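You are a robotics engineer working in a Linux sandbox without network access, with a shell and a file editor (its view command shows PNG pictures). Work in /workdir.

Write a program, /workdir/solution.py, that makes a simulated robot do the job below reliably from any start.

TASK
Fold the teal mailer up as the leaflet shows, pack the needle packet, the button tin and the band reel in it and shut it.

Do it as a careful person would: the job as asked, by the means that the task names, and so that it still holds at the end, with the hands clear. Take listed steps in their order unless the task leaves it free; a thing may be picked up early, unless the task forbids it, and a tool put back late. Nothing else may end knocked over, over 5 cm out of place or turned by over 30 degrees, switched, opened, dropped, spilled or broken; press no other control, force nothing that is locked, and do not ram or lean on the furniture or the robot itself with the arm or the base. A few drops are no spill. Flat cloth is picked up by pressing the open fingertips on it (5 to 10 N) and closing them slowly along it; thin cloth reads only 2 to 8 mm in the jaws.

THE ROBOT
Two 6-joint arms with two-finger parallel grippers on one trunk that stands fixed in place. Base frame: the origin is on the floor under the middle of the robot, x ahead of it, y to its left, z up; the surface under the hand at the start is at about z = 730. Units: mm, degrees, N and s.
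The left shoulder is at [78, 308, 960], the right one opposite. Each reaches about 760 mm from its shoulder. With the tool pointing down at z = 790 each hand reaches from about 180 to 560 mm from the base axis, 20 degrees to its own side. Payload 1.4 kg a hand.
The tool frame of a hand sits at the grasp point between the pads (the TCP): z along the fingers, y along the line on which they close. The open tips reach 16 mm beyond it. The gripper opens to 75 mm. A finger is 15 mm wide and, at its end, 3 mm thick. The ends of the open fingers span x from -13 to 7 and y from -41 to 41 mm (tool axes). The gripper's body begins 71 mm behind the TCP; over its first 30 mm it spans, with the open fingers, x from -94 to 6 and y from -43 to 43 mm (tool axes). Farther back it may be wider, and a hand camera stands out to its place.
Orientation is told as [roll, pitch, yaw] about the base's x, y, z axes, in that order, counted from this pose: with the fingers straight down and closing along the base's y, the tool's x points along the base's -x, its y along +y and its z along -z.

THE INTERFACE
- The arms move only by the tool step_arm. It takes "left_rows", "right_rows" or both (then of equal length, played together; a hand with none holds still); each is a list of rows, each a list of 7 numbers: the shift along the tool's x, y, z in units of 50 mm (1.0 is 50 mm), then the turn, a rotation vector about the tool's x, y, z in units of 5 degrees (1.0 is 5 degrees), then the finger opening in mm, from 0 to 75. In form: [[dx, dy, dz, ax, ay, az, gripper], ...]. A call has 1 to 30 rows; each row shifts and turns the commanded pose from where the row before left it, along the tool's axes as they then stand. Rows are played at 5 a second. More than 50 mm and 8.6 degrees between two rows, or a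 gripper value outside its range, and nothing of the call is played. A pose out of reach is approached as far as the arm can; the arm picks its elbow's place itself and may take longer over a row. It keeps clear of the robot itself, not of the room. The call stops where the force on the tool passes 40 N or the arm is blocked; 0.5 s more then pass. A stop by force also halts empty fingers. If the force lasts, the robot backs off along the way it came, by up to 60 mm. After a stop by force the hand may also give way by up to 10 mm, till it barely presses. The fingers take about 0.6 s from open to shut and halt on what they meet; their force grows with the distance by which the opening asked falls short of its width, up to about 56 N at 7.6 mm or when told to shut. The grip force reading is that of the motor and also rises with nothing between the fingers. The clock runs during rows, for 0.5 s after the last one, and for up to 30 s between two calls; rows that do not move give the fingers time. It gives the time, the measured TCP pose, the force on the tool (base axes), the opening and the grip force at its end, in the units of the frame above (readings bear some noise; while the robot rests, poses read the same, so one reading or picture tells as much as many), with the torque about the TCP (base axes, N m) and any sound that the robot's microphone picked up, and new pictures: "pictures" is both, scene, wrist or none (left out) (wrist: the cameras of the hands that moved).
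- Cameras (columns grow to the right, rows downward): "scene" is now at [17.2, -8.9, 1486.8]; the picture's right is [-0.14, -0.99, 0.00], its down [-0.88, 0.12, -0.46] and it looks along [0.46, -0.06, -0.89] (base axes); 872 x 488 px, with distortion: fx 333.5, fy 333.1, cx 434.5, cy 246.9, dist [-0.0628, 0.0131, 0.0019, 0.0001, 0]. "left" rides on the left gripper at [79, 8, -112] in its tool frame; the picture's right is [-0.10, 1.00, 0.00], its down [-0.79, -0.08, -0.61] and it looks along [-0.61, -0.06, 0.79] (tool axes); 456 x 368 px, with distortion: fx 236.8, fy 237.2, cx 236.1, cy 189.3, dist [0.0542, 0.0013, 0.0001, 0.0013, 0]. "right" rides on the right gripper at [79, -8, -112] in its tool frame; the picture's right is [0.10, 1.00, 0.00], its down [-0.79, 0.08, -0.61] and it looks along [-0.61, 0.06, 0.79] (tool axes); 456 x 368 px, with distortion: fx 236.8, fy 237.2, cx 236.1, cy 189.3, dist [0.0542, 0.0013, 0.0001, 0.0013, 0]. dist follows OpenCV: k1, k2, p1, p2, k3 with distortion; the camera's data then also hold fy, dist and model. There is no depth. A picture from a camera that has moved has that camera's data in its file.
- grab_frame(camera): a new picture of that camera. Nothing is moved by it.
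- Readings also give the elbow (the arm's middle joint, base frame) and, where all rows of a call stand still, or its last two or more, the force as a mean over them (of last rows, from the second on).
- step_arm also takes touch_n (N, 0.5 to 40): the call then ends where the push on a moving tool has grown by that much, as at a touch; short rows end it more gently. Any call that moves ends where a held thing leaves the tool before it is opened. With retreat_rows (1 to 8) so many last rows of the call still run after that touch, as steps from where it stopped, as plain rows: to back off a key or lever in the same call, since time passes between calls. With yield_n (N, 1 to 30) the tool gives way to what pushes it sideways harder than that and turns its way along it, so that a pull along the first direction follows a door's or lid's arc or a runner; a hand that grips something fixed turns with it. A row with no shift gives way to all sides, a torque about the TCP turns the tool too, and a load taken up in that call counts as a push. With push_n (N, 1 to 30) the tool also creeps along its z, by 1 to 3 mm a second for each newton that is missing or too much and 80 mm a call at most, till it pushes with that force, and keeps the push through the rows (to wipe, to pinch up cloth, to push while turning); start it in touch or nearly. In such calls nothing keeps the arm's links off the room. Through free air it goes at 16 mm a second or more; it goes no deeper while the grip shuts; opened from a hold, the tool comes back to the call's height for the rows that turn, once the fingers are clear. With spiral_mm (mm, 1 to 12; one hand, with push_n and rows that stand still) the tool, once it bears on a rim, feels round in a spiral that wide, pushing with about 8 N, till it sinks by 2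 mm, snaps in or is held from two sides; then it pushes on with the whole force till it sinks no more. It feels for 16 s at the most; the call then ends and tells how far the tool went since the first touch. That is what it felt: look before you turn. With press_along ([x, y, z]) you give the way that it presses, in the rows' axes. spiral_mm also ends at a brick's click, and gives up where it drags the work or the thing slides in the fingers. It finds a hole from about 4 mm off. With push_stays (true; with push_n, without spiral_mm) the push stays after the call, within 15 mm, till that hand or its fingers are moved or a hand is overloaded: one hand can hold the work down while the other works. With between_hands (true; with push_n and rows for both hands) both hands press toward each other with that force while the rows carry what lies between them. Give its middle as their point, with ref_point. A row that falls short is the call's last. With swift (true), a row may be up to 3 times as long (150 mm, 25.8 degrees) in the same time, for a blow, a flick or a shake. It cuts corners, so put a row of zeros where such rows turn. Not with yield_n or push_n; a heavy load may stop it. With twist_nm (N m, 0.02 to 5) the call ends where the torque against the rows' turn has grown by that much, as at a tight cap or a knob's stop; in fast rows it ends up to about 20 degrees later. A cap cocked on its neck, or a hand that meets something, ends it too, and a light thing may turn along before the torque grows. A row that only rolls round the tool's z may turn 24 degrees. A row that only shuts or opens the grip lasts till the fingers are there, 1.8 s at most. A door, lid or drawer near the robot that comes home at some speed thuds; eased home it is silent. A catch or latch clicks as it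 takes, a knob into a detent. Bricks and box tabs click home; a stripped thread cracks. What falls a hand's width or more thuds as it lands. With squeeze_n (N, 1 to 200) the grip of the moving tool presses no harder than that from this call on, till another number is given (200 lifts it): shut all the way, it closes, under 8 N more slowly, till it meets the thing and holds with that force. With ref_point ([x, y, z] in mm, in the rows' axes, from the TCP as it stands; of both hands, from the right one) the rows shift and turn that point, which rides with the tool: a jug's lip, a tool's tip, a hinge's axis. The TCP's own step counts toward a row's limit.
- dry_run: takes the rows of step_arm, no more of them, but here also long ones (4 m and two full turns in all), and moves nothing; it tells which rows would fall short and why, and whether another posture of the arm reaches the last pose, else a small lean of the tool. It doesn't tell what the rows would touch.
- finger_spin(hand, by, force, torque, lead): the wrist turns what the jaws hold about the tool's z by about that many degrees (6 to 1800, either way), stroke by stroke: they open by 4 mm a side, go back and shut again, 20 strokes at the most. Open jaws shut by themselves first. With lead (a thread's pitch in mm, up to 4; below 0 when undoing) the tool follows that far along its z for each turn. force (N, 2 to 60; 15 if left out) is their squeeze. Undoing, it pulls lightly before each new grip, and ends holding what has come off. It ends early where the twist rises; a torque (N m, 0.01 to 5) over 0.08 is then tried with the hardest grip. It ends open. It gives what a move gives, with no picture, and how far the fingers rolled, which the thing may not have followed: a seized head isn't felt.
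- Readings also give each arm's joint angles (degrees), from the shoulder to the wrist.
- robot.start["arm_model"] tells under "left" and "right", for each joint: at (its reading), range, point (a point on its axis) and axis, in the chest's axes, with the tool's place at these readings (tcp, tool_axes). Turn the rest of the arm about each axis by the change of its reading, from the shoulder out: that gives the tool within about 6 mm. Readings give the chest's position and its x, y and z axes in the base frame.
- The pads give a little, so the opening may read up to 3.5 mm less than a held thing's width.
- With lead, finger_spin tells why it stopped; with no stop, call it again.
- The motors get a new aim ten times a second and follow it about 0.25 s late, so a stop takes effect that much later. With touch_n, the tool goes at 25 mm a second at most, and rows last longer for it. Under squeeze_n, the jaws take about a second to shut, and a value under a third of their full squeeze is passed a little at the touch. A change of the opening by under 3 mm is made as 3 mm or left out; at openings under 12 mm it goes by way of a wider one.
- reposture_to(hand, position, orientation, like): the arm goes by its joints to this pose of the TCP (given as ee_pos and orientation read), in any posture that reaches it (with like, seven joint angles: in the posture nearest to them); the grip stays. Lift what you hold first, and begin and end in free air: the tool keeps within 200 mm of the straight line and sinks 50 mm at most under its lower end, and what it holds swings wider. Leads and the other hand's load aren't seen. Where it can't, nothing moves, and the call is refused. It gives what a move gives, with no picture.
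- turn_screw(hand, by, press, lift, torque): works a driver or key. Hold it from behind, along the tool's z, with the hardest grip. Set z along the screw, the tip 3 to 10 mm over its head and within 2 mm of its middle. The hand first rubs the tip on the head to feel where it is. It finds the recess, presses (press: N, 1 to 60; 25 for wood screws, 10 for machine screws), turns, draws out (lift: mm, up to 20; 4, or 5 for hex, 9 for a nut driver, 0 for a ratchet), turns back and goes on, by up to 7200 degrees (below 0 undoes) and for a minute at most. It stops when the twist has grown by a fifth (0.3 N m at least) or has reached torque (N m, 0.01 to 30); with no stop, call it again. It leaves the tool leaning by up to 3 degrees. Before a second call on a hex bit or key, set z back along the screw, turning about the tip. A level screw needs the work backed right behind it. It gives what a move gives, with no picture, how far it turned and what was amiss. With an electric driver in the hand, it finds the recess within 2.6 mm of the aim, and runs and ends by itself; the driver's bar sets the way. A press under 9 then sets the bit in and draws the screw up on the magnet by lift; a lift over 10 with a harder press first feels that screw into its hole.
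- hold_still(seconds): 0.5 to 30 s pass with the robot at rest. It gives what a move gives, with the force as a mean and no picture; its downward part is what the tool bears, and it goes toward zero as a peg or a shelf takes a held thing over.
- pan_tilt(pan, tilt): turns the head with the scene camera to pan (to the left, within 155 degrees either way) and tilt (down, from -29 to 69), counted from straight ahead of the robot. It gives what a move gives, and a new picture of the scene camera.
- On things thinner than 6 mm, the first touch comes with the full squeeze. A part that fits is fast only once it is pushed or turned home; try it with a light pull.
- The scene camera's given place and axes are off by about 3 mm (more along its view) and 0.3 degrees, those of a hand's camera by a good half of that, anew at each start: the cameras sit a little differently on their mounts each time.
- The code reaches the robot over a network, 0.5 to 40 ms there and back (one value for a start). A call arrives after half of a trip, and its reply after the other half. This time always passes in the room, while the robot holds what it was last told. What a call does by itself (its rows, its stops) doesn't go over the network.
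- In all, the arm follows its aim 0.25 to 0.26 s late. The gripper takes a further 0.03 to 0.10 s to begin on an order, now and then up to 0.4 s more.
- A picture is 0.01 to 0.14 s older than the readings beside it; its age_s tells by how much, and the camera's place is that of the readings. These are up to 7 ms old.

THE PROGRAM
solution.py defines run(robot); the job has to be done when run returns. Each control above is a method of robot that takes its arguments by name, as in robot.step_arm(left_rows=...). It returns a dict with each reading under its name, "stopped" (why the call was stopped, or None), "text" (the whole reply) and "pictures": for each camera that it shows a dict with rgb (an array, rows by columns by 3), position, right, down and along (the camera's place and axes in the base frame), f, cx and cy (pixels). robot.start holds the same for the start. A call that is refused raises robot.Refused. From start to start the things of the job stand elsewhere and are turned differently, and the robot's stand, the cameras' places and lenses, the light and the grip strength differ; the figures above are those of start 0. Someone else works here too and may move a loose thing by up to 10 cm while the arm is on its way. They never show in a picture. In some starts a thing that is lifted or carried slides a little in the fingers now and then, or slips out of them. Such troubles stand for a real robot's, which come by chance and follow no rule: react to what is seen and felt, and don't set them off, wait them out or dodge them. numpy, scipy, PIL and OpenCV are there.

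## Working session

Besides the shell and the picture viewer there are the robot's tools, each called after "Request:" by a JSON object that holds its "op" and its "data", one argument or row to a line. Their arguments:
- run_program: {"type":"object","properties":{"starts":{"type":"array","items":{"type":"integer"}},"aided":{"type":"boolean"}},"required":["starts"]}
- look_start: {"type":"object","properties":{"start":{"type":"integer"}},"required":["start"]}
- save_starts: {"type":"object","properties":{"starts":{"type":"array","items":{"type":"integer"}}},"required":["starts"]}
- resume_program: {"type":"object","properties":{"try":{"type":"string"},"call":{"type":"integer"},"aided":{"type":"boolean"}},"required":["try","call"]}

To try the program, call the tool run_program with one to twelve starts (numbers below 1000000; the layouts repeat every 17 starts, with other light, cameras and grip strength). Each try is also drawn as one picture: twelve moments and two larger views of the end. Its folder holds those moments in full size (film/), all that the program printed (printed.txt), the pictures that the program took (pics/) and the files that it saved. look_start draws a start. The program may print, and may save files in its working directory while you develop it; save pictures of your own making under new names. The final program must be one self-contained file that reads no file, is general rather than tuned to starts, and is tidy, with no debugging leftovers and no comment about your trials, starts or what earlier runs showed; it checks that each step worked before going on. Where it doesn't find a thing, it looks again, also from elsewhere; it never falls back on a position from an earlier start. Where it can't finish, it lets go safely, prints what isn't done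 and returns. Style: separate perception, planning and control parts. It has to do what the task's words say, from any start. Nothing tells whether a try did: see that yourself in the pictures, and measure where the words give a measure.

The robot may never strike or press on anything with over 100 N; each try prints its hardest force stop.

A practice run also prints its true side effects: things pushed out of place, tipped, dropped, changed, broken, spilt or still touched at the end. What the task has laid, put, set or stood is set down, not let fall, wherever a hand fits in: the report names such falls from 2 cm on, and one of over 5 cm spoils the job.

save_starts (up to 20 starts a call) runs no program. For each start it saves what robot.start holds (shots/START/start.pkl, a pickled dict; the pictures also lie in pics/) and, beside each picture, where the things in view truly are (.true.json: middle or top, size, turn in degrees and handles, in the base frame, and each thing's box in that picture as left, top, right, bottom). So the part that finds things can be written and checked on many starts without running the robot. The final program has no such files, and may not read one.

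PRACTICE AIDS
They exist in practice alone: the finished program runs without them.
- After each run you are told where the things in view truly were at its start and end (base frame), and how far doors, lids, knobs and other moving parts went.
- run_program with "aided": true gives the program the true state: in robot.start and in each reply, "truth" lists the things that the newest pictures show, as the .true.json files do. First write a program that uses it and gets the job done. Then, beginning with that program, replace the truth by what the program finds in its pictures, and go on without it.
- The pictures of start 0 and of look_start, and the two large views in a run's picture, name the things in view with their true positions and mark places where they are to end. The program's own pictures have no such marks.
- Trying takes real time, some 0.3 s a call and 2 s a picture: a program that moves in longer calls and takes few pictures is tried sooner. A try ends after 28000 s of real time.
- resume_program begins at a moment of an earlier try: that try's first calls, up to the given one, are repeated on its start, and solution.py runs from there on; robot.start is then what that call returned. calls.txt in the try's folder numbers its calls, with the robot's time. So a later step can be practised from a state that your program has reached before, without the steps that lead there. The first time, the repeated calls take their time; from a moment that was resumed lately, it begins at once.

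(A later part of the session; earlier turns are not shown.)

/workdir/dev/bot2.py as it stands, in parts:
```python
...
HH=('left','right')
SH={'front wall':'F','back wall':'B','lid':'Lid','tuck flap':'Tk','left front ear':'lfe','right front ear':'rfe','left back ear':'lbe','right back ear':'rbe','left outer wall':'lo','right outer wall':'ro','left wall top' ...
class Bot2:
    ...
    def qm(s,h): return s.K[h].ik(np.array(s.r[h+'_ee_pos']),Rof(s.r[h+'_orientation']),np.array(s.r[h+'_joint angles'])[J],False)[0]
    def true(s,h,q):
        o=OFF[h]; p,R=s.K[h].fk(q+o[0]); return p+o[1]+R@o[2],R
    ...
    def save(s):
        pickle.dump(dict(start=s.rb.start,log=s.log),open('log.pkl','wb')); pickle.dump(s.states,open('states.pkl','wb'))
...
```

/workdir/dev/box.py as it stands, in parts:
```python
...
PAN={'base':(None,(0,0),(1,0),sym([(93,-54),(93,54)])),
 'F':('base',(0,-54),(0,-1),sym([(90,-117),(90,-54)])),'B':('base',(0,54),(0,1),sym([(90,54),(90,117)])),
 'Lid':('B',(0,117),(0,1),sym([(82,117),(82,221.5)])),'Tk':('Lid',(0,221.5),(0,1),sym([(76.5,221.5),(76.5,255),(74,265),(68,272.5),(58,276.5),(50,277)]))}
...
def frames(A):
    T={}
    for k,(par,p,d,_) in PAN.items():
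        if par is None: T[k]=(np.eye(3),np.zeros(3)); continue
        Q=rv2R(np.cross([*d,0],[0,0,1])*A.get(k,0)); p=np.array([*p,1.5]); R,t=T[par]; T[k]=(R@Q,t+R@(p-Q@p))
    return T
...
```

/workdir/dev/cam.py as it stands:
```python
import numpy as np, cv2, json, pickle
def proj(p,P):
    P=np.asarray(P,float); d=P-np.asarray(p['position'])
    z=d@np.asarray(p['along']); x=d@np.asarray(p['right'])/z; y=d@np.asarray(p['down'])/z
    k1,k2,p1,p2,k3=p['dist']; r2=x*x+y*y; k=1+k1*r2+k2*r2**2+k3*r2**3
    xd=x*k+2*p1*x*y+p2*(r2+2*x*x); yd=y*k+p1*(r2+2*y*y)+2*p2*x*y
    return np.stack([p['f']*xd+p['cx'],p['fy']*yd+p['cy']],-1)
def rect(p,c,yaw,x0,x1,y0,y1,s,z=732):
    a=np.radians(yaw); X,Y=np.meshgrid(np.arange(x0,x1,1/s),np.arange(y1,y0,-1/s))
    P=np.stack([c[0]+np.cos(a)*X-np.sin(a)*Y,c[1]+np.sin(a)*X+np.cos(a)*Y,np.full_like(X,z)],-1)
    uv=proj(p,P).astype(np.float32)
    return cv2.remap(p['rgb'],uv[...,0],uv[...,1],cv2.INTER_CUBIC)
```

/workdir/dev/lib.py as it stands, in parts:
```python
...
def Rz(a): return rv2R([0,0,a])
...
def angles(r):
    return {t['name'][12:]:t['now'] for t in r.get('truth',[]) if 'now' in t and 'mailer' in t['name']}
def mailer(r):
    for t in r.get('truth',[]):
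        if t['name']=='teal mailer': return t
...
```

View /tmp/a.png

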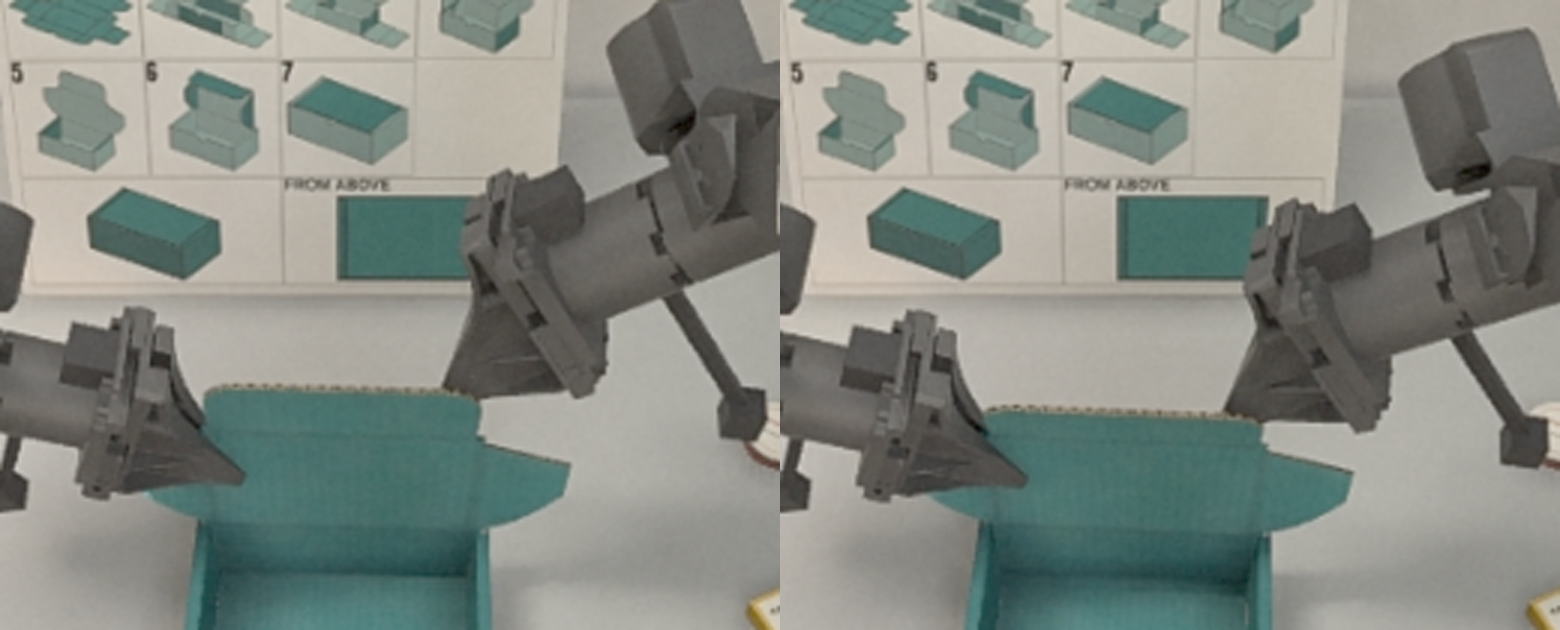

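```bash
cd /workdir/dev; cat > ov.py <<'E'
import sys,glob
from bot2 import *
from cam import proj
from PIL import Image
run=sorted(glob.glob(f'/workdir/runs/{sys.argv[1]}*'))[-1]; L=pickle.load(open(run+'/log.pkl','rb'))['log']; S=pickle.load(open(run+'/states.pkl','rb'))
ims=[]; A={}
for e in L:
    r=e['r']; A.update({SH[k]:v for k,v in angles(r).items()})
    if str(e['n']) in sys.argv[2:]:
        p=r['pictures']['scene']; m=mailer(r); M=Rz(m['yaw']); c=np.array([*m['centre'][:2],730]); k=3
        im=cv2.resize((255*(p['rgb'][90:330,320:580]/255)**.6).astype(np.uint8),None,fx=k,fy=k,interpolation=cv2.INTER_CUBIC)
        px=lambda P:((proj(p,P)+.5-[320,90])*k).round().astype(np.int32)
        for n,(R,t) in box.frames(A).items():
            P=np.array(box.PAN[n][3]); cv2.polylines(im,[px((np.c_[P,np.full(len(P),1.5)]@R.T+t)@M.T+c)],True,(255,255,0),1)
        b=Bot2.__new__(Bot2); b.__dict__.update(S[e['n']]); b.r={**e.get('state',{}),**r}
        for h in HH:
            pp,R=b.true(h,b.qm(h)); cv2.polylines(im,[px(np.array([[6,0,-68],[6,0,16],[-5,0,16],[-98,0,-68]])@R.T+pp)],True,(255,0,0),1)
        ims.append(im)
Image.fromarray(np.hstack(ims)).save('/tmp/a.png')
E
python3 ov.py 056 268 275
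```

```text
(no output)
```

View /tmp/a.png

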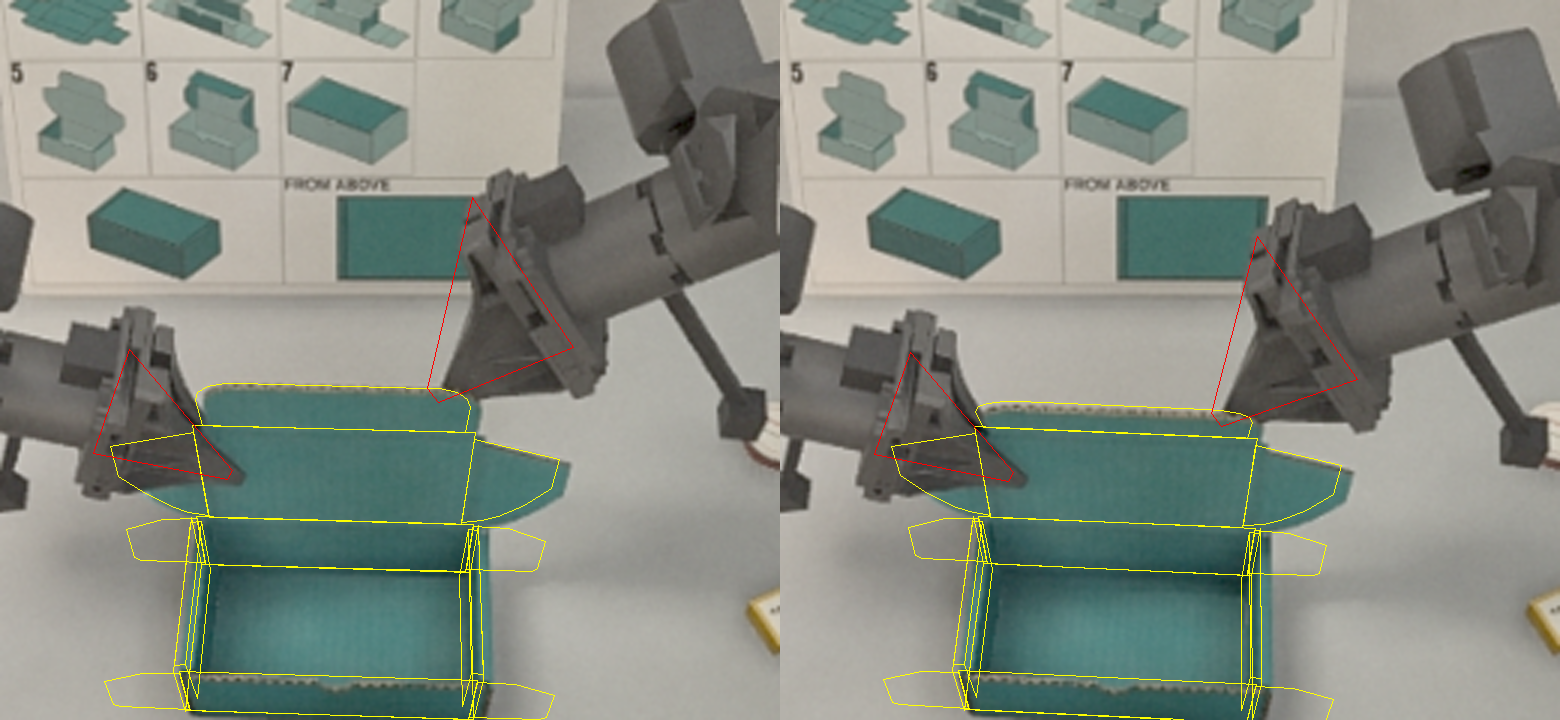

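```bash
cd /workdir; cat solution.py; wc -l dev/*.py; cat dev/bot2.py
```

```text
import sys; sys.path.insert(0,'/workdir/dev')
from ex import *
def main(b):
    b.A=dict(BOX)
    b.go('right',(V(1,170,0,170),Ts(1,60,50,0),0),step=30,ang=7)
    tuck(b,1); wing(b,1)
    b.go('right',(V(1,165,15,170),Ts(1,80,60,70),50),step=30,ang=7)
    tuck_hold(b,1)
    wing_free(b,-1); b.look('scene',True)
    wing(b,-1); tuck_free(b,1); b.look('scene',True)
    backstop(b,1)
    b.go('left',(V(-1,170,-40,160),Ts(-1,45,45,90),0),step=30,ang=7)
    shut(b,-1)
run=runner(main,('055_start14',265))
  129 dev/bot2.py
   33 dev/box.py
   11 dev/brief.py
   12 dev/cam.py
   21 dev/coll.py
  229 dev/ex.py
   58 dev/fit0.py
   33 dev/fit1.py
   96 dev/lib.py
    3 dev/outl.py
   19 dev/ov.py
   48 dev/scan.py
   16 dev/sheet.py
   35 dev/stub.py
   13 dev/top.py
  756 total
from lib import *
from coll import *
import box
OFF={'left':([-0.31,0.61,0.29,-2.15,1.62,0.78],[-8.15,-4.37,1.67],[-0.5,-0.5,-5]),'right':([0.71,0.87,-0.35,-1.35,1.36,-0.8],[-2.44,-0.69,3.25],[1,1.5,-1.5])}
LAG=np.array([.17,.66,.35,.2,.3,.3])
KP=np.array([80,80,80,10,10,10.])
HH=('left','right')
SH={'front wall':'F','back wall':'B','lid':'Lid','tuck flap':'Tk','left front ear':'lfe','right front ear':'rfe','left back ear':'lbe','right back ear':'rbe','left outer wall':'lo','right outer wall':'ro','left wall top':'lt','right wall top':'rt','left inner wall':'li','right inner wall':'ri','left lid wing':'lw','right lid wing':'rw'}
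class Bot2:
    def __init__(s,robot,prev=None):
        s.rb=robot; s.r=robot.start; s.log=[]; s.n=0; s.states={}
        s.I={h:np.zeros(6) for h in HH}
        if prev:
            run,n=prev; s.states=pickle.load(open(f'/workdir/runs/{run}/states.pkl','rb')); s.__dict__.update(s.states[n]); s.states={k:v for k,v in s.states.items() if k<=n}
            s.qc=dict(s.qc); s.qt=dict(s.qt); s.sg=dict(s.sg); s.g=dict(s.g); s.F=dict(s.F); s.I=dict(s.I)
        else:
            s.K={h:Kin(robot.start,h) for h in HH}
            s.qc={h:s.qm(h) for h in HH}; s.qt=dict(s.qc); s.sg={h:np.zeros(6) for h in HH}; s.g={h:75. for h in HH}; s.F={h:np.zeros(3) for h in HH}; s.see(s.r)
    def see(s,r):
        m=mailer(r)
        if m: s.M=Rz(m['yaw']); s.c=np.array([*m['centre'][:2],730.]); s.m=m
    def qm(s,h): return s.K[h].ik(np.array(s.r[h+'_ee_pos']),Rof(s.r[h+'_orientation']),np.array(s.r[h+'_joint angles'])[J],False)[0]
    def true(s,h,q):
        o=OFF[h]; p,R=s.K[h].fk(q+o[0]); return p+o[1]+R@o[2],R
    def inv(s,h,p,R,q0):
        o=OFF[h]; q,e=s.K[h].ik(p-o[1]-R@o[2],R,q0+o[0],False); q=q-o[0]; K=s.K[h]
        if e>1 or (q<K.rng[:,0]+2).any() or (q>K.rng[:,1]-2).any(): raise ValueError(f'unreachable {h} {p} {q} {e}')
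        return q
    def tipoff(s,h,f,g=None):
        return np.array([0,f*((s.g[h] if g is None else g)/2+1),16.])
    def tip(s,h,f=0,target=False):
        p,R=s.true(h,s.qt[h] if target else s.qm(h)); return s.M.T@(p+R@s.tipoff(h,f)-s.c),s.M.T@R
    def rec(s,r,tag=''):
        s.r=r; s.n+=1; s.log.append(dict(r=r,tag=tag,n=s.n))
        if r.get('stopped'): Pr('   STOP',r['stopped'])
        for k in r:
            if not (k.startswith(('left_','right_','chest','head')) or k in('text','time','stopped','pictures','truth','arm_model','taken','stops so far') or 'allow' in k): Pr('   NOTE',k,r[k])
        s.keep()
    def keep(s):
        s.states[s.n]={k:(dict(v) if isinstance(v,dict) else v) for k,v in s.__dict__.items() if k in('K','qc','qt','sg','g','F','M','c','m','n','I')}
    def move(s,paths,step=20,ang=5,f=None,**k):
        """paths: hand -> [(tip in mailer frame, R in mailer frame, opening)]; f: hand -> finger (-1,0,1) the tip refers to"""
        Q={}
        for h,W in paths.items():
            ff=(f or {}).get(h,0); p,R=s.tip(h,ff,True); q=s.qt[h]; Q[h]=[]; g0=s.g[h]; F0=s.F[h]
            for w in W:
                p1=np.array(w[0],float) if w[0] is not None else p; R1=w[1] if len(w)>1 and w[1] is not None else R; g=w[2] if len(w)>2 and w[2] is not None else g0; F1=np.array(w[3],float) if len(w)>3 else F0
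                rv=R2rv(R.T@R1); n=int(max(1,np.ceil(np.linalg.norm(p1-p)/step-1e-3),np.ceil(np.linalg.norm(rv)/min(ang,7)-1e-3),np.ceil(abs(g-g0)/15) if ff else 1,np.ceil(np.linalg.norm(F1-F0)/1.5-1e-3)))
                for i in range(1,n+1):
                    gi=g0+(g-g0)*i/n if ff else g
                    Ri=s.M@R@rv2R(rv*i/n); pi=s.c+s.M@(p+(p1-p)*i/n)-Ri@s.tipoff(h,ff,gi)
                    q=s.inv(h,pi,Ri,q); Q[h].append((q,gi,F0+(F1-F0)*i/n,Ri@s.tipoff(h,ff,gi)))
                p,R,g0,F0=p1,R1,g,F1
        N=max(map(len,Q.values()))
        for h in Q: Q[h]+=[Q[h][-1]]*(N-len(Q[h]))
        pic=k.pop('pic',None); ad=k.pop('adapt',0); I0=dict(s.I)
        lim=np.array([2,2,2,8,8,8.]); I1={h:np.clip(s.I[h]+ad*(s.qt[h]-s.qm(h))*(getattr(s.rb,'stub',0)!=1),-lim,lim) if ad else s.I[h]*k.get('keep',0) for h in Q}; k.pop('keep',0)
        cl=[]
        for i in range(N):
            Sp={h:spheres(s.K[h],h,*(Q[h][i][:2] if h in Q else (s.qt[h],s.g[h]))) for h in HH}
            cl.append([*np.min([body_clear(Sp[h][0]+OFF[h][1],Sp[h][1]) for h in Q],0),arms_clear(Sp['left'],Sp['right'])[0]])
        cl=np.array(cl)
        A=k.pop('A',getattr(s,'A',None))
        if A is not None and getattr(s.rb,'stub',0)==1:
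            worst={}
            for i in range(N):
                Ai=A(i/max(1,N-1)) if callable(A) else A
                for h in [h for h in HH if h in Q or s.g[h]>0]:
                    C,r=spheres(s.K[h],h,*(Q[h][i][:2] if h in Q else (s.qt[h],s.g[h]))); C=(C-s.c)@s.M
                    far=np.ones(len(r),bool); far[[13,14,15,21,22,23]]=False
                    for kk,v in {**box.clear(Ai,C[far],r[far]),'table':(C[far,2]-r[far]).min()}.items():
                        if not(kk=='F' and s.g[h]==0 and Ai.get('F')==90 and v>-8) and v<min(8,worst.get(h[0]+':'+kk,(99,))[0]): worst[h[0]+':'+kk]=(round(v),i)
            if worst: Pr('   near before',s.n+1,N,worst)
        if getattr(s.rb,'stub',0)==1:
            for h in Q:
                qq=np.array([x[0] for x in Q[h]]); mg=np.minimum(qq-s.K[h].rng[:,0],s.K[h].rng[:,1]-qq).min(0)
                if mg.min()<8: Pr('   joint before',s.n+1,h,mg.argmin()+1,mg.min().round())
        if (cl.min(0)<[16,20,10,5]).any(): Pr('   tight before',s.n+1,cl.min(0),cl.argmin(0),N)
        for i in range(0,N,30):
            rows={}
            for h in Q:
                rows[h]=[]
                for j,(q,g,F,lev) in enumerate(Q[h][i:i+30]):
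                    s.I[h]=I0[h]+(I1[h]-I0[h])*(i+j+1)/N
                    s.sg[h]=np.clip(s.sg[h]+(q-s.qt[h])/0.15,-1,1); qc=q+s.I[h]+LAG*s.sg[h]+np.degrees(s.jt(h,q,lev).T@(s.M@F)/KP); s.F[h]=F
                    p,R=s.K[h].fk(s.qc[h]); p1,R1=s.K[h].fk(qc)
                    rv=R2rv(R.T@R1)
                    if np.linalg.norm(rv)>8.4: R1=R@rv2R(rv*8.4/np.linalg.norm(rv)); qc=s.K[h].ik(p1,R1,qc,False)[0]
                    rows[h].append([float(x) for x in(*(R.T@(p1-p)/50),*(R2rv(R.T@R1)/5),g)]); s.qc[h]=qc; s.qt[h]=q; s.g[h]=g
            kk=dict(k)
            if pic and i+30>=N: kk['pictures']=pic
            r=s.rb.step_arm(**{h+'_rows':rows[h] for h in rows},**kk); s.rec(r)
            bad=[h for h in HH if r['stopped'] or any(x.startswith(h+' hand') for x in r)]
            for h in bad: s.qc[h]=s.qm(h); s.qt[h]=s.qm(h); s.sg[h]=np.zeros(6); s.F[h]=np.zeros(3); s.I[h]=np.zeros(6); s.keep()
            if bad and not r['stopped']: raise ValueError('short')
            if bad: break
        for h in Q: s.show(h,(f or {}).get(h,0))
        if pic: s.tell(r)
        return r
    def jt(s,h,q,lev):
        Jm=s.K[h].jac(q); return (Jm[:3]*180/np.pi+np.cross(Jm[3:].T,lev).T)/1000
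    def force(s,h,f=0,net=0):
        q=s.qm(h); Jt=s.jt(h,q,s.true(h,q)[1]@s.tipoff(h,f)); W=1/(np.radians(LAG+.15)*KP)
        return s.M.T@np.linalg.lstsq(Jt.T*W[:,None],np.radians(s.qc[h]-q-LAG*s.sg[h]*net)*KP*W,rcond=None)[0]
    def go(s,h,*W,f=0,**k): return s.move({h:list(W)},f={h:f},**k)
    def show(s,h,f=0):
        p,R=s.tip(h,f); t,T=s.tip(h,f,True)
        Pr(f'#{s.n} {h[0]} tip',p,'err',p-t,'F',s.force(h,f),'o',s.r[h+'_opening'])
    def tell(s,r):
        m=mailer(r); d=''
        if m: d=f"{s.M.T@(m['centre']-s.c)} {m['yaw']-s.m['yaw']} tilt {m['tilt']}"
        Pr('     ',d,' '.join(f'{SH[k]}={v:.0f}' for k,v in sorted(angles(r).items()) if abs(v)>.9))
    def look(s,cam='scene',update=False):
        r=s.rb.grab_frame(camera=cam); s.n+=1; s.log.append(dict(r=r,tag='grab',n=s.n,state=s.r)); s.tell(r)
        if update: s.see(r)
        s.keep(); return r
    def save(s):
        pickle.dump(dict(start=s.rb.start,log=s.log),open('log.pkl','wb')); pickle.dump(s.states,open('states.pkl','wb'))
def T(az,tilt,roll=0,side=0):
    """tool in the mailer frame; az counted from +Y toward -X (left)"""
    return tool(az+90,tilt,roll,side)
def runner(fn,prev=None):
    def run(robot):
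        b=Bot2(robot,prev)
        try: fn(b)
        except Exception:
            import traceback; Pr(traceback.format_exc()[-700:])
        finally: b.save()
    return run
```

```bash
cd /workdir; cat dev/ex.py
```

```text
from bot2 import *
from box import on
X,Y,Z=np.eye(3)
def other(h): return 'left' if h=='right' else 'right'
def Rx(a): return rv2R([a,0,0])
def Ry(a): return rv2R([0,a,0])
def walkR(az,t,pitch,yaw,roll):
    R=T(az,t,roll); d=T(az,90)[:,2]; x=R[:,0]
    R=rv2R(np.cross(x,[0,0,-1.])*pitch)@R
    return rv2R(np.cross(x,d)*yaw)@R
def hold(b,h,p,R,g,F=18,via=()):
    p=np.array([*p,3.])
    b.go(h,*via,(p+Z*50,R,g),step=35,ang=7)
    b.go(h,(p+Z*10,),(p+Z*2,),(None,None,None,-Z*F),step=12)
def unhold(b,h,up=50):
    p,R=b.tip(h,0,True); b.go(h,(None,None,None,Z*0),(p+Z*up,),step=20)
def walk(b,h,E,az,roll,F=4,pic=None,g=75):
    """get the lower finger under the edge point E; az is the way the fingers push"""
    W=lambda t,p,y: walkR(az,t,p,y,roll); d=T(az,90)[:,2]; f=-int(np.sign(W(15,0,0)[2,1])); E=np.array([*E,0.])
    go=lambda *W,**k: b.go(h,*W,f=f,**k)
    go((E-d*12+Z*40,W(12,0,-8),g),step=30,ang=7)
    go((E-d*10+Z*8,),(E-d*10,None,None,-Z),step=8)
    go((E-d,None,None,d-Z),(None,None,None,d*F-Z),step=4)
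    go((None,None,None,d*F),(E-d+Z*7,),step=2,pic=pic)
    go((None,W(12,22,-8)),(None,W(12,22,12)),(None,W(35,22,12)),pic=pic)
    go((E+d*8+Z*7,W(45,10,5),None,d*2),step=4,pic=pic)
    return f
def stub(b): return getattr(b.rb,'stub',0)==1
def drag(b,goal,yaw,F=6,mu=.45,gain=1.05,y=0,d=185,Rs=None,P=None):
    da=yaw-b.m['yaw']; Q=Rz(gain*da); t=gain*b.M.T@(np.array([*goal,730.])-b.c); u=X; c=np.array([0,y,3.])
    P={h:np.array([*P[h],3.]) for h in P} if P else {'left':c-u*d,'right':c+u*d}; R=Rs or {'left':b.M.T@tool(-30,20),'right':b.M.T@tool(85,15)}
    b.move({h:[(P[h]+Z*50,R[h],0)] for h in P},step=35,ang=7)
    b.move({h:[(P[h]+Z*8,),(P[h]+Z,),(None,None,None,-Z*F)] for h in P},step=12)
    P1={h:Q@P[h]+t for h in P}; n=int(max(np.linalg.norm(P1[h]-P[h]) for h in P)/10)+1
    Fh={h:unit(P1[h]-P[h])*mu*(F+2) for h in P}
    b.move({h:[(None,None,None,Fh[h]-Z*F)]+[(Rz(gain*da*i/n)@P[h]+t*i/n+Z,Rz(gain*da*i/n*(Rs is not None))@R[h]) for i in range(1,n+1)] for h in P},step=30,A=None)
    for i in range(0):
        for h in P:
            e=(P1[h]-b.tip(h)[0])*[1,1,0]; Fh[h]=Fh[h]+e*.2
        b.move({h:[(None,None,None,Fh[h]-Z*F)] for h in P})
    b.move({h:[(None,None,None,-Z*F),(None,None,None,Z*0),(P1[h]+Z*40,)] for h in P},step=20,A=None)
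    if stub(b): m=mailer(b.rb.r); m['centre']=[*goal,731]; m['yaw']=yaw
    b.look('scene',True); Pr('  now',b.m['centre'],b.m['yaw'])
def thing(b,name):
    for e in [dict(r=b.rb.start)]+b.log:
        for t in e['r'].get('truth',[]):
            if t['name']==name: out=t
    return out
def W2M(b,p): return b.M.T@(np.array([*p[:2],730.])-b.c)
def park(b,h,src,dst,yaw0=0,yaw1=0,lean=10,w=75):
    R0_,R1_=[b.M.T@tool(0,lean)@Rz(-y) for y in(yaw0,yaw1)]; a,c=W2M(b,src),W2M(b,dst)
    b.go(h,(a+Z*70,R0_,w),step=35,ang=7); b.go(h,(a+Z*3,),step=15)
    b.go(h,(None,None,0),squeeze_n=20); b.go(h,(a+Z*60,),(c+Z*60,R1_),(c+Z*15,),(c+Z*3,),step=25,ang=7)
    b.go(h,(None,None,w),(None,),(None,),squeeze_n=200); b.go(h,(c+Z*70,),step=25)

def hand(s): return 'right' if s>0 else 'left'
def Ts(s,az,t,r=0): return T(s*az,t,s*r)
def V(s,x,y,z): return np.array([s*x,y,z],float)
def wait(b,t): b.rec(b.rb.hold_still(seconds=t))
def carry(b,goal,yaw,B=80):
    A={'B':B}; P=on(A,'B',56,238); R=Rx(B-90)@T(90,75,0)
    b.go('right',(P+X*60+Z*20,R,70),(P,),step=25,ang=7); b.go('right',(None,None,0),pic='wrist')
    b.A=A={'B':79}; P=on(A,'B',56,238); R=Rx(-11)@T(90,75,0); b.go('right',(P,R),A=None)
    da=yaw-b.m['yaw']; t=b.M.T@(np.array([*goal,730.])-b.c)
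    b.go('right',*[(Rz(da*u)@P+t*u+Z,Rz(da*u)@R) for u in np.linspace(0,1,13)],step=25,A=None,pic='both')
    if stub(b): m=mailer(b.rb.r); m['centre']=[*goal,731]; m['yaw']=yaw
    b.look('scene',True)

def pinch(b,s,x=35,F=8,z=26,goal=None):
    h=hand(s); R=Ts(s,90,32,0); p=V(s,x,-55,z)
    b.go(h,(p+V(s,35,-3,70),R,40),step=30,ang=7); b.go(h,(p+V(s,0,-2,0),),step=15); b.go(h,(None,None,0)); b.A={**b.A,'F':90}
    if goal:
        b.look('scene',True); da=goal[2]-b.m['yaw']; t=b.M.T@(np.array([*goal[:2],730.])-b.c); p,R=b.tip(h,0,True)
        b.go(h,(p+Z*2,),(Rz(da)@p+t+Z*2,Rz(da)@R),step=10,A=None); p=Rz(da)@p+t
        if stub(b): m=mailer(b.rb.r); m['centre']=[*goal[:2],731]; m['yaw']=goal[2]
    b.go(h,(p,None,None,-Z*F),pic='both',A=None); b.look('scene',True)
def unpinch(b,s):
    h=hand(s); p,R=b.tip(h,0,True); b.go(h,(None,None,None,Z*0)); b.go(h,(p-Y*2,None,36),(None,),(p+V(s,35,-3,70),),step=20); b.A={**b.A,'F':82}
def ear(b,s,sy,hold_s=8,top=143):
    e=('r' if s>0 else 'l')+('f' if sy<0 else 'b')+'e'; h=hand(s); A0={**b.A,'B':90 if sy<0 else b.A['B']}
    O=np.array([(45,45,120),(45,40,120),(75,30,150),(105,35,180)] if sy<0 else [(105,45,120),(85,45,120),(75,48,120),(72,52,120)])
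    R=lambda a:Ts(s,*[np.interp(a,[-10,45,90,143],O[:,i]) for i in range(3)]); P=lambda a,o=5:on({**A0,e:a},e,s*127,sy*(54+np.interp(a,[60,143],[32,23])),o)
    b.go(h,(V(s,190,P(-15)[1],80),R(-15),0),step=30,ang=7); b.go(h,(P(-15)+V(s,35,0,0),),(P(-15),),step=20)
    def sweep(seq,F=1.5,**k): b.go(h,*[(P(a),R(a),0,(P(a,0)-P(a,1))*F) for a in seq],step=20,ang=6,pic='scene',A=lambda u:{**A0,e:np.interp(u,[0,1],[seq[0],seq[-1]])},**k)
    sweep([0,10,20])
    for q in([30,40],[50,60],[70,80],[90,100],[110,120],[130,top]): sweep(q,adapt=.6)
    pass; b.A={**A0,e:140}; wait(b,hold_s)
    b.go(h,*[(P(a)*[1,1,0]+Z*P(top)[2],R(a),0,Z*0) for a in(125,105,85,70)],step=20,ang=7,A=None,pic='scene'); b.A={**A0,e:85}
    b.go(h,(P(70)+V(s,40,0,0),),(P(70)+V(s,80,-10,35),),step=20,ang=7,pic='scene')

def flapA(s,u):
    n='r' if s>0 else 'l'; return {n+'o':min(u,90),n+'t':np.clip(u-90,0,90),n+'i':np.clip(u-180,0,90)}
def flapP(s,u,y=0,out=3,x=205): return on(flapA(s,u),('r' if s>0 else 'l')+'i',s*x,y,out)

def flapR(s,u): return T(0,np.interp(u,[0,30,90,150],[10,12,28,35]),0,s*np.interp(u,[0,45,90,130,180,210],[50,52,42,25,8,0]))
def flap_up(b,s,y=-5,F0=10):
    h,o=hand(s),hand(-s); p,Ro=b.tip(o,0,True)
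    b.move({h:[(V(s,235,y,80),flapR(s,0),0)]},step=30,ang=7)
    c=V(-s,93,0,0); up=lambda u:(c+Ry(-s*12*u)@(p-c)+Z*12*u,Ry(-s*12*u)@Ro)
    b.go(o,(p,None,None,Z*0),up(1),step=20,ang=3,A=None)
    b.go(h,(V(s,245,y,20),),(V(s,203,y,16),),step=20,A=None,pic='both')
    b.move({o:[up(.66),up(.33),up(0),(p,None,None,-Z*F0)],h:[(V(s,202,y,26),),(V(s,200,y,36),),(flapP(s,25,y,9),)]},A=None,pic='scene')
def flap_sweep(b,s,seq,y=-5,pic='scene',**k):
    h=hand(s); A0=dict(b.A); W=[]
    P=lambda u,k=0:flapP(s,u,y,np.interp(u,[20,60,90],[10,4,3])*(1-k),np.interp(u,[35,83,190,240],[205,178,178,200]))
    for u in seq:
        n=unit(P(u,1)-P(u)); W.append((P(u),flapR(s,u),float(np.clip(100-s*P(u)[0],0,75)) if u>100 else 0,n*np.interp(u,[30,85,110,180,190,240],[.5,1.5,5,6,7,3])))
    b.go(h,*W,f=s,step=20,ang=7,pic=pic,A=lambda t:{**A0,**flapA(s,np.interp(t,[0,1],[seq[0],seq[-1]]))},**k); b.A={**A0,**flapA(s,seq[-1])}
def flap_roll(b,s,y=-5):
    h=hand(s)
    for q in([83,90],[105,120,135],[150,165,180],[190,200],[210,220],[230,240]): flap_sweep(b,s,q,y,adapt=.5,pic='scene')
    latch(b,s,y)
def latch(b,s,y=-5):
    h=hand(s); b.A={**b.A,**flapA(s,270)}; still=[(None,)]*3
    W=lambda o,z,F=0:(V(s,94.5-o/2,y,z),flapR(s,270),o,-Z*F)
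    b.go(h,W(36,16,3),W(36,15),step=8,A=None,pic='scene')
    for i in range(4):
        r=b.go(h,*([W(o,15+(36-o)*.8) for o in range(33,11,-3)] if i==0 else [W(15,20),W(15,30)]),W(9,38),*still,pic='scene',A=None); c='heard' in r; Pr(r[h+'_grasp_force'])
        r=b.go(h,W(9,22,8),(None,),step=4,pic='scene',A=None); c=c or 'heard' in r; Pr(r[h+'_grasp_force'])
        b.go(h,W(9,b.tip(h)[0][2]),A=None)
        if c or stub(b): break
    b.go(h,(None,None,36),(None,),(V(s,89.5,y-30,95),),pic='both',A=None)
def square(b,s,B0=78,B1=93,t=30):
    h=hand(s); P=lambda B:on({'B':B},'B',s*105,176); R=lambda B:Rx(B-90)@Ts(s,90,60,0)
    b.go(h,(P(B0)-R(B0)[:,2]*48,R(B0+3),75),(P(B0),),step=25,ang=7,pic='wrist'); b.go(h,(None,None,0),A=None)
    b.go(h,(P(B1),R(B1-1)),step=10,A=None,pic='both'); b.A={**b.A,'B':88}
    wait(b,t); b.look()
    b.go(h,(P(88),R(88),50),(None,),(P(88)-R(88)[:,2]*55,),pic='both',A=None)

def press(b,h,k,x,f,to=146.5):
    sy=1 if k=='B' else -1; P=lambda a:on({k:a},k,x,sy*104,3); n=unit([0,-.35*sy,-1])
    def ang(): p=b.tip(h,f)[0]; return np.degrees(np.arctan2(p[2]-1.5,sy*p[1]-54))
    b.go(h,(P(141),None,None,n*5),f=f,keep=1,A=None,pic='scene'); Pr('  ang',ang())
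    for F in(10,14,17,20,23,26,26,26):
        b.go(h,(P(147),None,None,n*F),f=f,keep=1,A=None); Pr('  ang',ang())
        if ang()>to or stub(b): break
    b.look(); b.go(h,(P(145),None,None,n*5),f=f,keep=1,A=None); wait(b,8)
def back_over(b,h='right'):
    f=-1
    def P(a): return on({'B':a},'B',55,np.interp(a,[90,140],[230,224]),2)
    def R(a): return T(np.interp(a,[0,45,90,143],[90,90,120,120]),np.interp(a,[0,15,45,100,143],[45,55,58,55,40]),np.interp(a,[0,45,100,143],[90,55,40,55]))
    def sweep(seq): b.go(h,*[(P(a),R(a),60,Z*0) for a in seq],f=f,step=25,ang=12,pic='scene',A=None)
    sweep((120,130,140)); wait(b,5); sweep((130,120,110,100,90,76)); b.A={'B':76}
    b.go(h,(P(76)+X*100,),f=f)
    R=T(135,67,70); P=lambda a,o=4,x=-20:on({'B':a},'B',x,106,o)
    b.go(h,(P(70,25,150)+Z*50,R,0),(P(70,25,100),),(P(70,15),),step=25,ang=7)
    def sweep(seq,F=0,**k): b.go(h,*[(P(a),R,0,(P(a,0)-P(a,1))*F) for a in seq],step=25,ang=7,pic='scene',A=lambda u:{'B':np.interp(u,[0,1],[seq[0],seq[-1]])},**k)
    sweep([75,85,95],1.5); sweep([105,115],2.5,adapt=.6); sweep([125,135],3,adapt=.6)
    press(b,h,'B',-20,0)
    sweep([135,120,105,90,75]); b.A={'B':88}
    b.go(h,(P(70,25,100),),(P(70,25,150)+Z*50,),([160,80,190],T(110,58,40),60),step=25,ang=7,pic='scene')
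def front_wall(b,s=-1):
    h='left'; RF=lambda t:Ts(s,0,t,-90)@Ry(-20); R0_=RF(45); f=-int(np.sign(R0_[2,1]))
    p,R=b.tip('right',0,True)
    b.go(h,(V(s,120,-120,90),Ts(s,30,25,-40),75),(V(s,52,-140,40),R0_),f=f,step=30,ang=7)
    b.go('right',(p+Z*50,Rx(-7)@R),pic='scene',A=None)
    b.go(h,(V(s,52,-138,10),),(V(s,50,-104,10),),f=f,step=10,pic='wrist')
    b.move({'right':[(p+Z*25,),(p,R)],h:[(V(s,50,-100,9),),(V(s,50,-98,8),)]},f={h:f},step=10,pic='both',A=None); b.go('right',(None,None,70),A=None)
    b.go('right',(p+X*40,Rx(-3)@T(90,66,0)),(V(1,150,35,170),T(85,55,0)),(V(1,150,0,120),T(85,48,0),54),pic='scene')
    hold(b,'right',(35,0),T(84,45),54,22); b.look('scene',True)
    A0=dict(b.A)
    def sweep(seq,x,F=4,**k): b.go(h,*[(on({'F':a},'F',x,-np.interp(a,[20,50],[99,104]),np.interp(a,[0,20,60],[3,8,3])),RF(np.interp(a,[0,20,90,140],[45,46,45,35])),np.interp(a,[0,60,140],[75,70,40]),Rx(-a)@Z*F) for a in seq],f=f,step=25,ang=12,pic='scene',A=lambda u:{**A0,'F':np.interp(u,[0,1],[seq[0],seq[-1]])},**k); b.A={**A0,'F':seq[-1]}
    sweep((20,),-50)
    for a in(35,50,65,80,92): sweep((a-7,a),-50,adapt=.6)
    sweep((80,65,50),-50,F=1); sweep((35,),-50,F=0)
    unhold(b,'right',30); hold(b,'right',(175,0),T(72,37),72,22); b.look('scene',True)
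    sweep((35,),35,F=0); sweep((50,65),35,F=1.5); sweep((80,92),35,F=3.5)
    for a in(107,122,137): sweep((a-7,a),35,F=3.5,adapt=.6)
    press(b,h,'F',30,f); sweep((130,110,90),35,F=1); sweep((70,),35,F=0)
    b.A={**A0,'F':88}; b.go(h,(V(s,-20,-110,90),),(V(s,120,-100,120),Ts(s,45,30,30),0),step=30,ang=7,pic='scene')

def WP(s,B,x=48,y=192): return on({'B':B},'B',s*x,y)
def WR(s,B): return Rx(B-90)@Ts(s,90,60,0)
def wing_hold(b,s,B0=79,B1=86,F=8):
    h=hand(s); R=WR(s,B0+3); P=WP(s,B0)
    b.go(h,(P-R[:,2]*115,R,75),step=30,ang=7,pic='wrist'); b.go(h,(P,),step=20); b.go(h,(None,None,0),A=None)
    b.go(h,(WP(s,B1),WR(s,B1)),(None,None,None,-Z*F),step=10,A=None,pic='both'); b.A={**b.A,'B':B1}
def wing_free(b,s):
    h=hand(s); p,R=b.tip(h,0,True); b.go(h,(None,None,None,Z*0)); b.go(h,(None,None,50),(None,),(p-R[:,2]*115,),A=None)

BOX={'B':89,'F':89,'lfe':90,'rfe':90,'lbe':90,'rbe':90,**flapA(1,270),**flapA(-1,270)}
def lid_hold(b,s,F=8):
    h=hand(s); R=Ts(s,90,70,0); P=on(b.A,'Lid',s*64,172)
    b.go(h,(P-R[:,2]*100,R,60),step=30,ang=7); b.go(h,(P,),step=20); b.go(h,(None,None,0),A=None)
    b.go(h,(None,None,None,-Z*F),A=None,pic='scene')
def track(b,h,P,R,N,u0,u1,du,f0,fmax=8,tol=3,g=0,f=0,A=None,pic='scene'):
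    u=u0; F=f0; U=np.arange(u0-20,u1+20,.5); PU=np.array([P(x) for x in U])
    for i in range(int((u1-u0)/du*2)+4):
        un=min(u+du,u1); um=(u+un)/2
        b.go(h,(P(um),R(um),g,N(um)*F),(P(un),R(un),g,N(un)*F),f=f,step=20,ang=7,pic=pic,A=A(un) if A else None)
        u=un if stub(b) else U[np.linalg.norm(PU-b.tip(h,f)[0],axis=1).argmin()]
        Fn=b.force(h,f,1); F=float(np.clip(Fn@N(u)/(N(u)@N(u)),0,fmax)) if not stub(b) else f0; Pr('   u',u,'F',round(F,1))
        if u>=u1-tol: return True
def tuck(b,s,top=100):
    h=hand(s); A0=dict(b.A); R=Ts(s,90,55,15); P=lambda t,o=5,x=55:on({**A0,'Tk':t},'Tk',s*x,263,o)
    b.go(h,(P(10,8,155)-Z*15,R,0),(P(-20,8,125),),(P(-20,8),),step=30,ang=7)
    track(b,h,P,lambda u:R,lambda u:P(u,0)-P(u,1),-5,top,20,3)
    b.go(h,*[(P(a),R,0,Z*0) for a in(80,60,40)],A=None); b.A={**A0,'Tk':55}; b.go(h,(P(40,8,150),),pic='scene')
def wing(b,s,top=149,hold_s=8):
    h=hand(s); e=('r' if s>0 else 'l')+'w'; A0=dict(b.A)
    O=np.array([(95,57,120),(78,57,120),(62,58,120),(60,60,120),(60,63,120)]); R=lambda a:Ts(s,*[np.interp(a,[-10,45,90,125,155],O[:,i]) for i in range(3)])
    P=lambda a,o=5:on({**A0,e:a},e,s*121,166,o)
    b.go(h,(P(-20)+V(s,45,0,10),R(-20),0),step=30,ang=7); b.go(h,(P(-20),),step=20)
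    track(b,h,P,R,lambda u:P(u,0)-P(u,1),-5,top,22,2)
    wait(b,hold_s); b.look(); b.go(h,*[(P(a),R(a),0,Z*0) for a in(130,110,90,70)],A=None); b.A={**A0,e:90}
    b.go(h,(P(70)+V(s,60,0,10),),step=20,pic='scene')
def backstop(b,s,x=30):
    h=hand(s); R=Ts(s,108,48,100)
    b.go(h,(V(s,150,30,90),Ts(s,90,50,70),0),(V(s,125,72,55),R),(V(s,x,72,40),),step=30,ang=7); b.go(h,(V(s,x,62,40),),pic='scene')
def shut(b,s,x=-20):
    h=hand(s); A0=dict(b.A); R=Ts(s,25,45,70)
    P=lambda L,t,o=4:on({**A0,'Lid':L,'Tk':t},'Tk',s*x,259,o)
    def F(L,t):
        Jm=np.array([P(L+1,t,0)-P(L,t,0),P(L,t+1,0)-P(L,t,0)])[:,1:]*180/np.pi
        return np.r_[0,np.linalg.solve(Jm,[150*min(1,L/14),145*np.clip((t-55)/45,0,1)])]
    b.go(h,(V(s,120,-70,190),R,0),(P(0,50,25),),step=30,ang=7)
    for q in([(0,55),(3,70),(8,82)],[(20,92),(30,99)],[(40,106),(48,111)],[(55,113)],[(60,112)],[(65,109)]):
        b.go(h,*[(P(L,t),R,0,F(L,t)) for L,t in q],step=15,pic='both',adapt=.6*(q[0][0]>0),A={**A0,'Lid':q[-1][0],'Tk':q[-1][1]} if len(q)==1 else None)
def wall_hold(b,s,F=8):
    h=hand(s); R=Ts(s,0,45,0); p=V(s,89.5,-22,38)
    b.go(h,(p+V(s,10,-45,55),R,36),step=30,ang=7); b.go(h,(p+V(s,0,-30,35),),(p,),step=15); b.go(h,(None,None,0),A=None); b.go(h,(None,None,None,-Z*F),pic='both',A=None)
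def wall_free(b,s):
    h=hand(s); p,R=b.tip(h,0,True); b.go(h,(None,None,None,Z*0),A=None); b.go(h,(None,None,36),(None,),(p+V(s,0,-35,42),),(p+V(s,60,-35,50),),step=20,A=None)
def tuck_hold(b,s,t=55,F=5):
    h=hand(s); R=Rx(t)@Ts(s,90,68,0); P=on({**b.A,'Tk':t},'Tk',s*50,248)
    b.go(h,(P-R[:,2]*70,R,50),step=30,ang=7); b.go(h,(P,),step=20,pic='wrist'); b.go(h,(None,None,0),A=None)
    b.go(h,(None,None,None,-Z*F),A=None,pic='scene')
def tuck_free(b,s):
    h=hand(s); p,R=b.tip(h,0,True); b.go(h,(None,None,None,Z*0),A=None); b.go(h,(None,None,40),(None,),(p-R[:,2]*75,),A=None)
```

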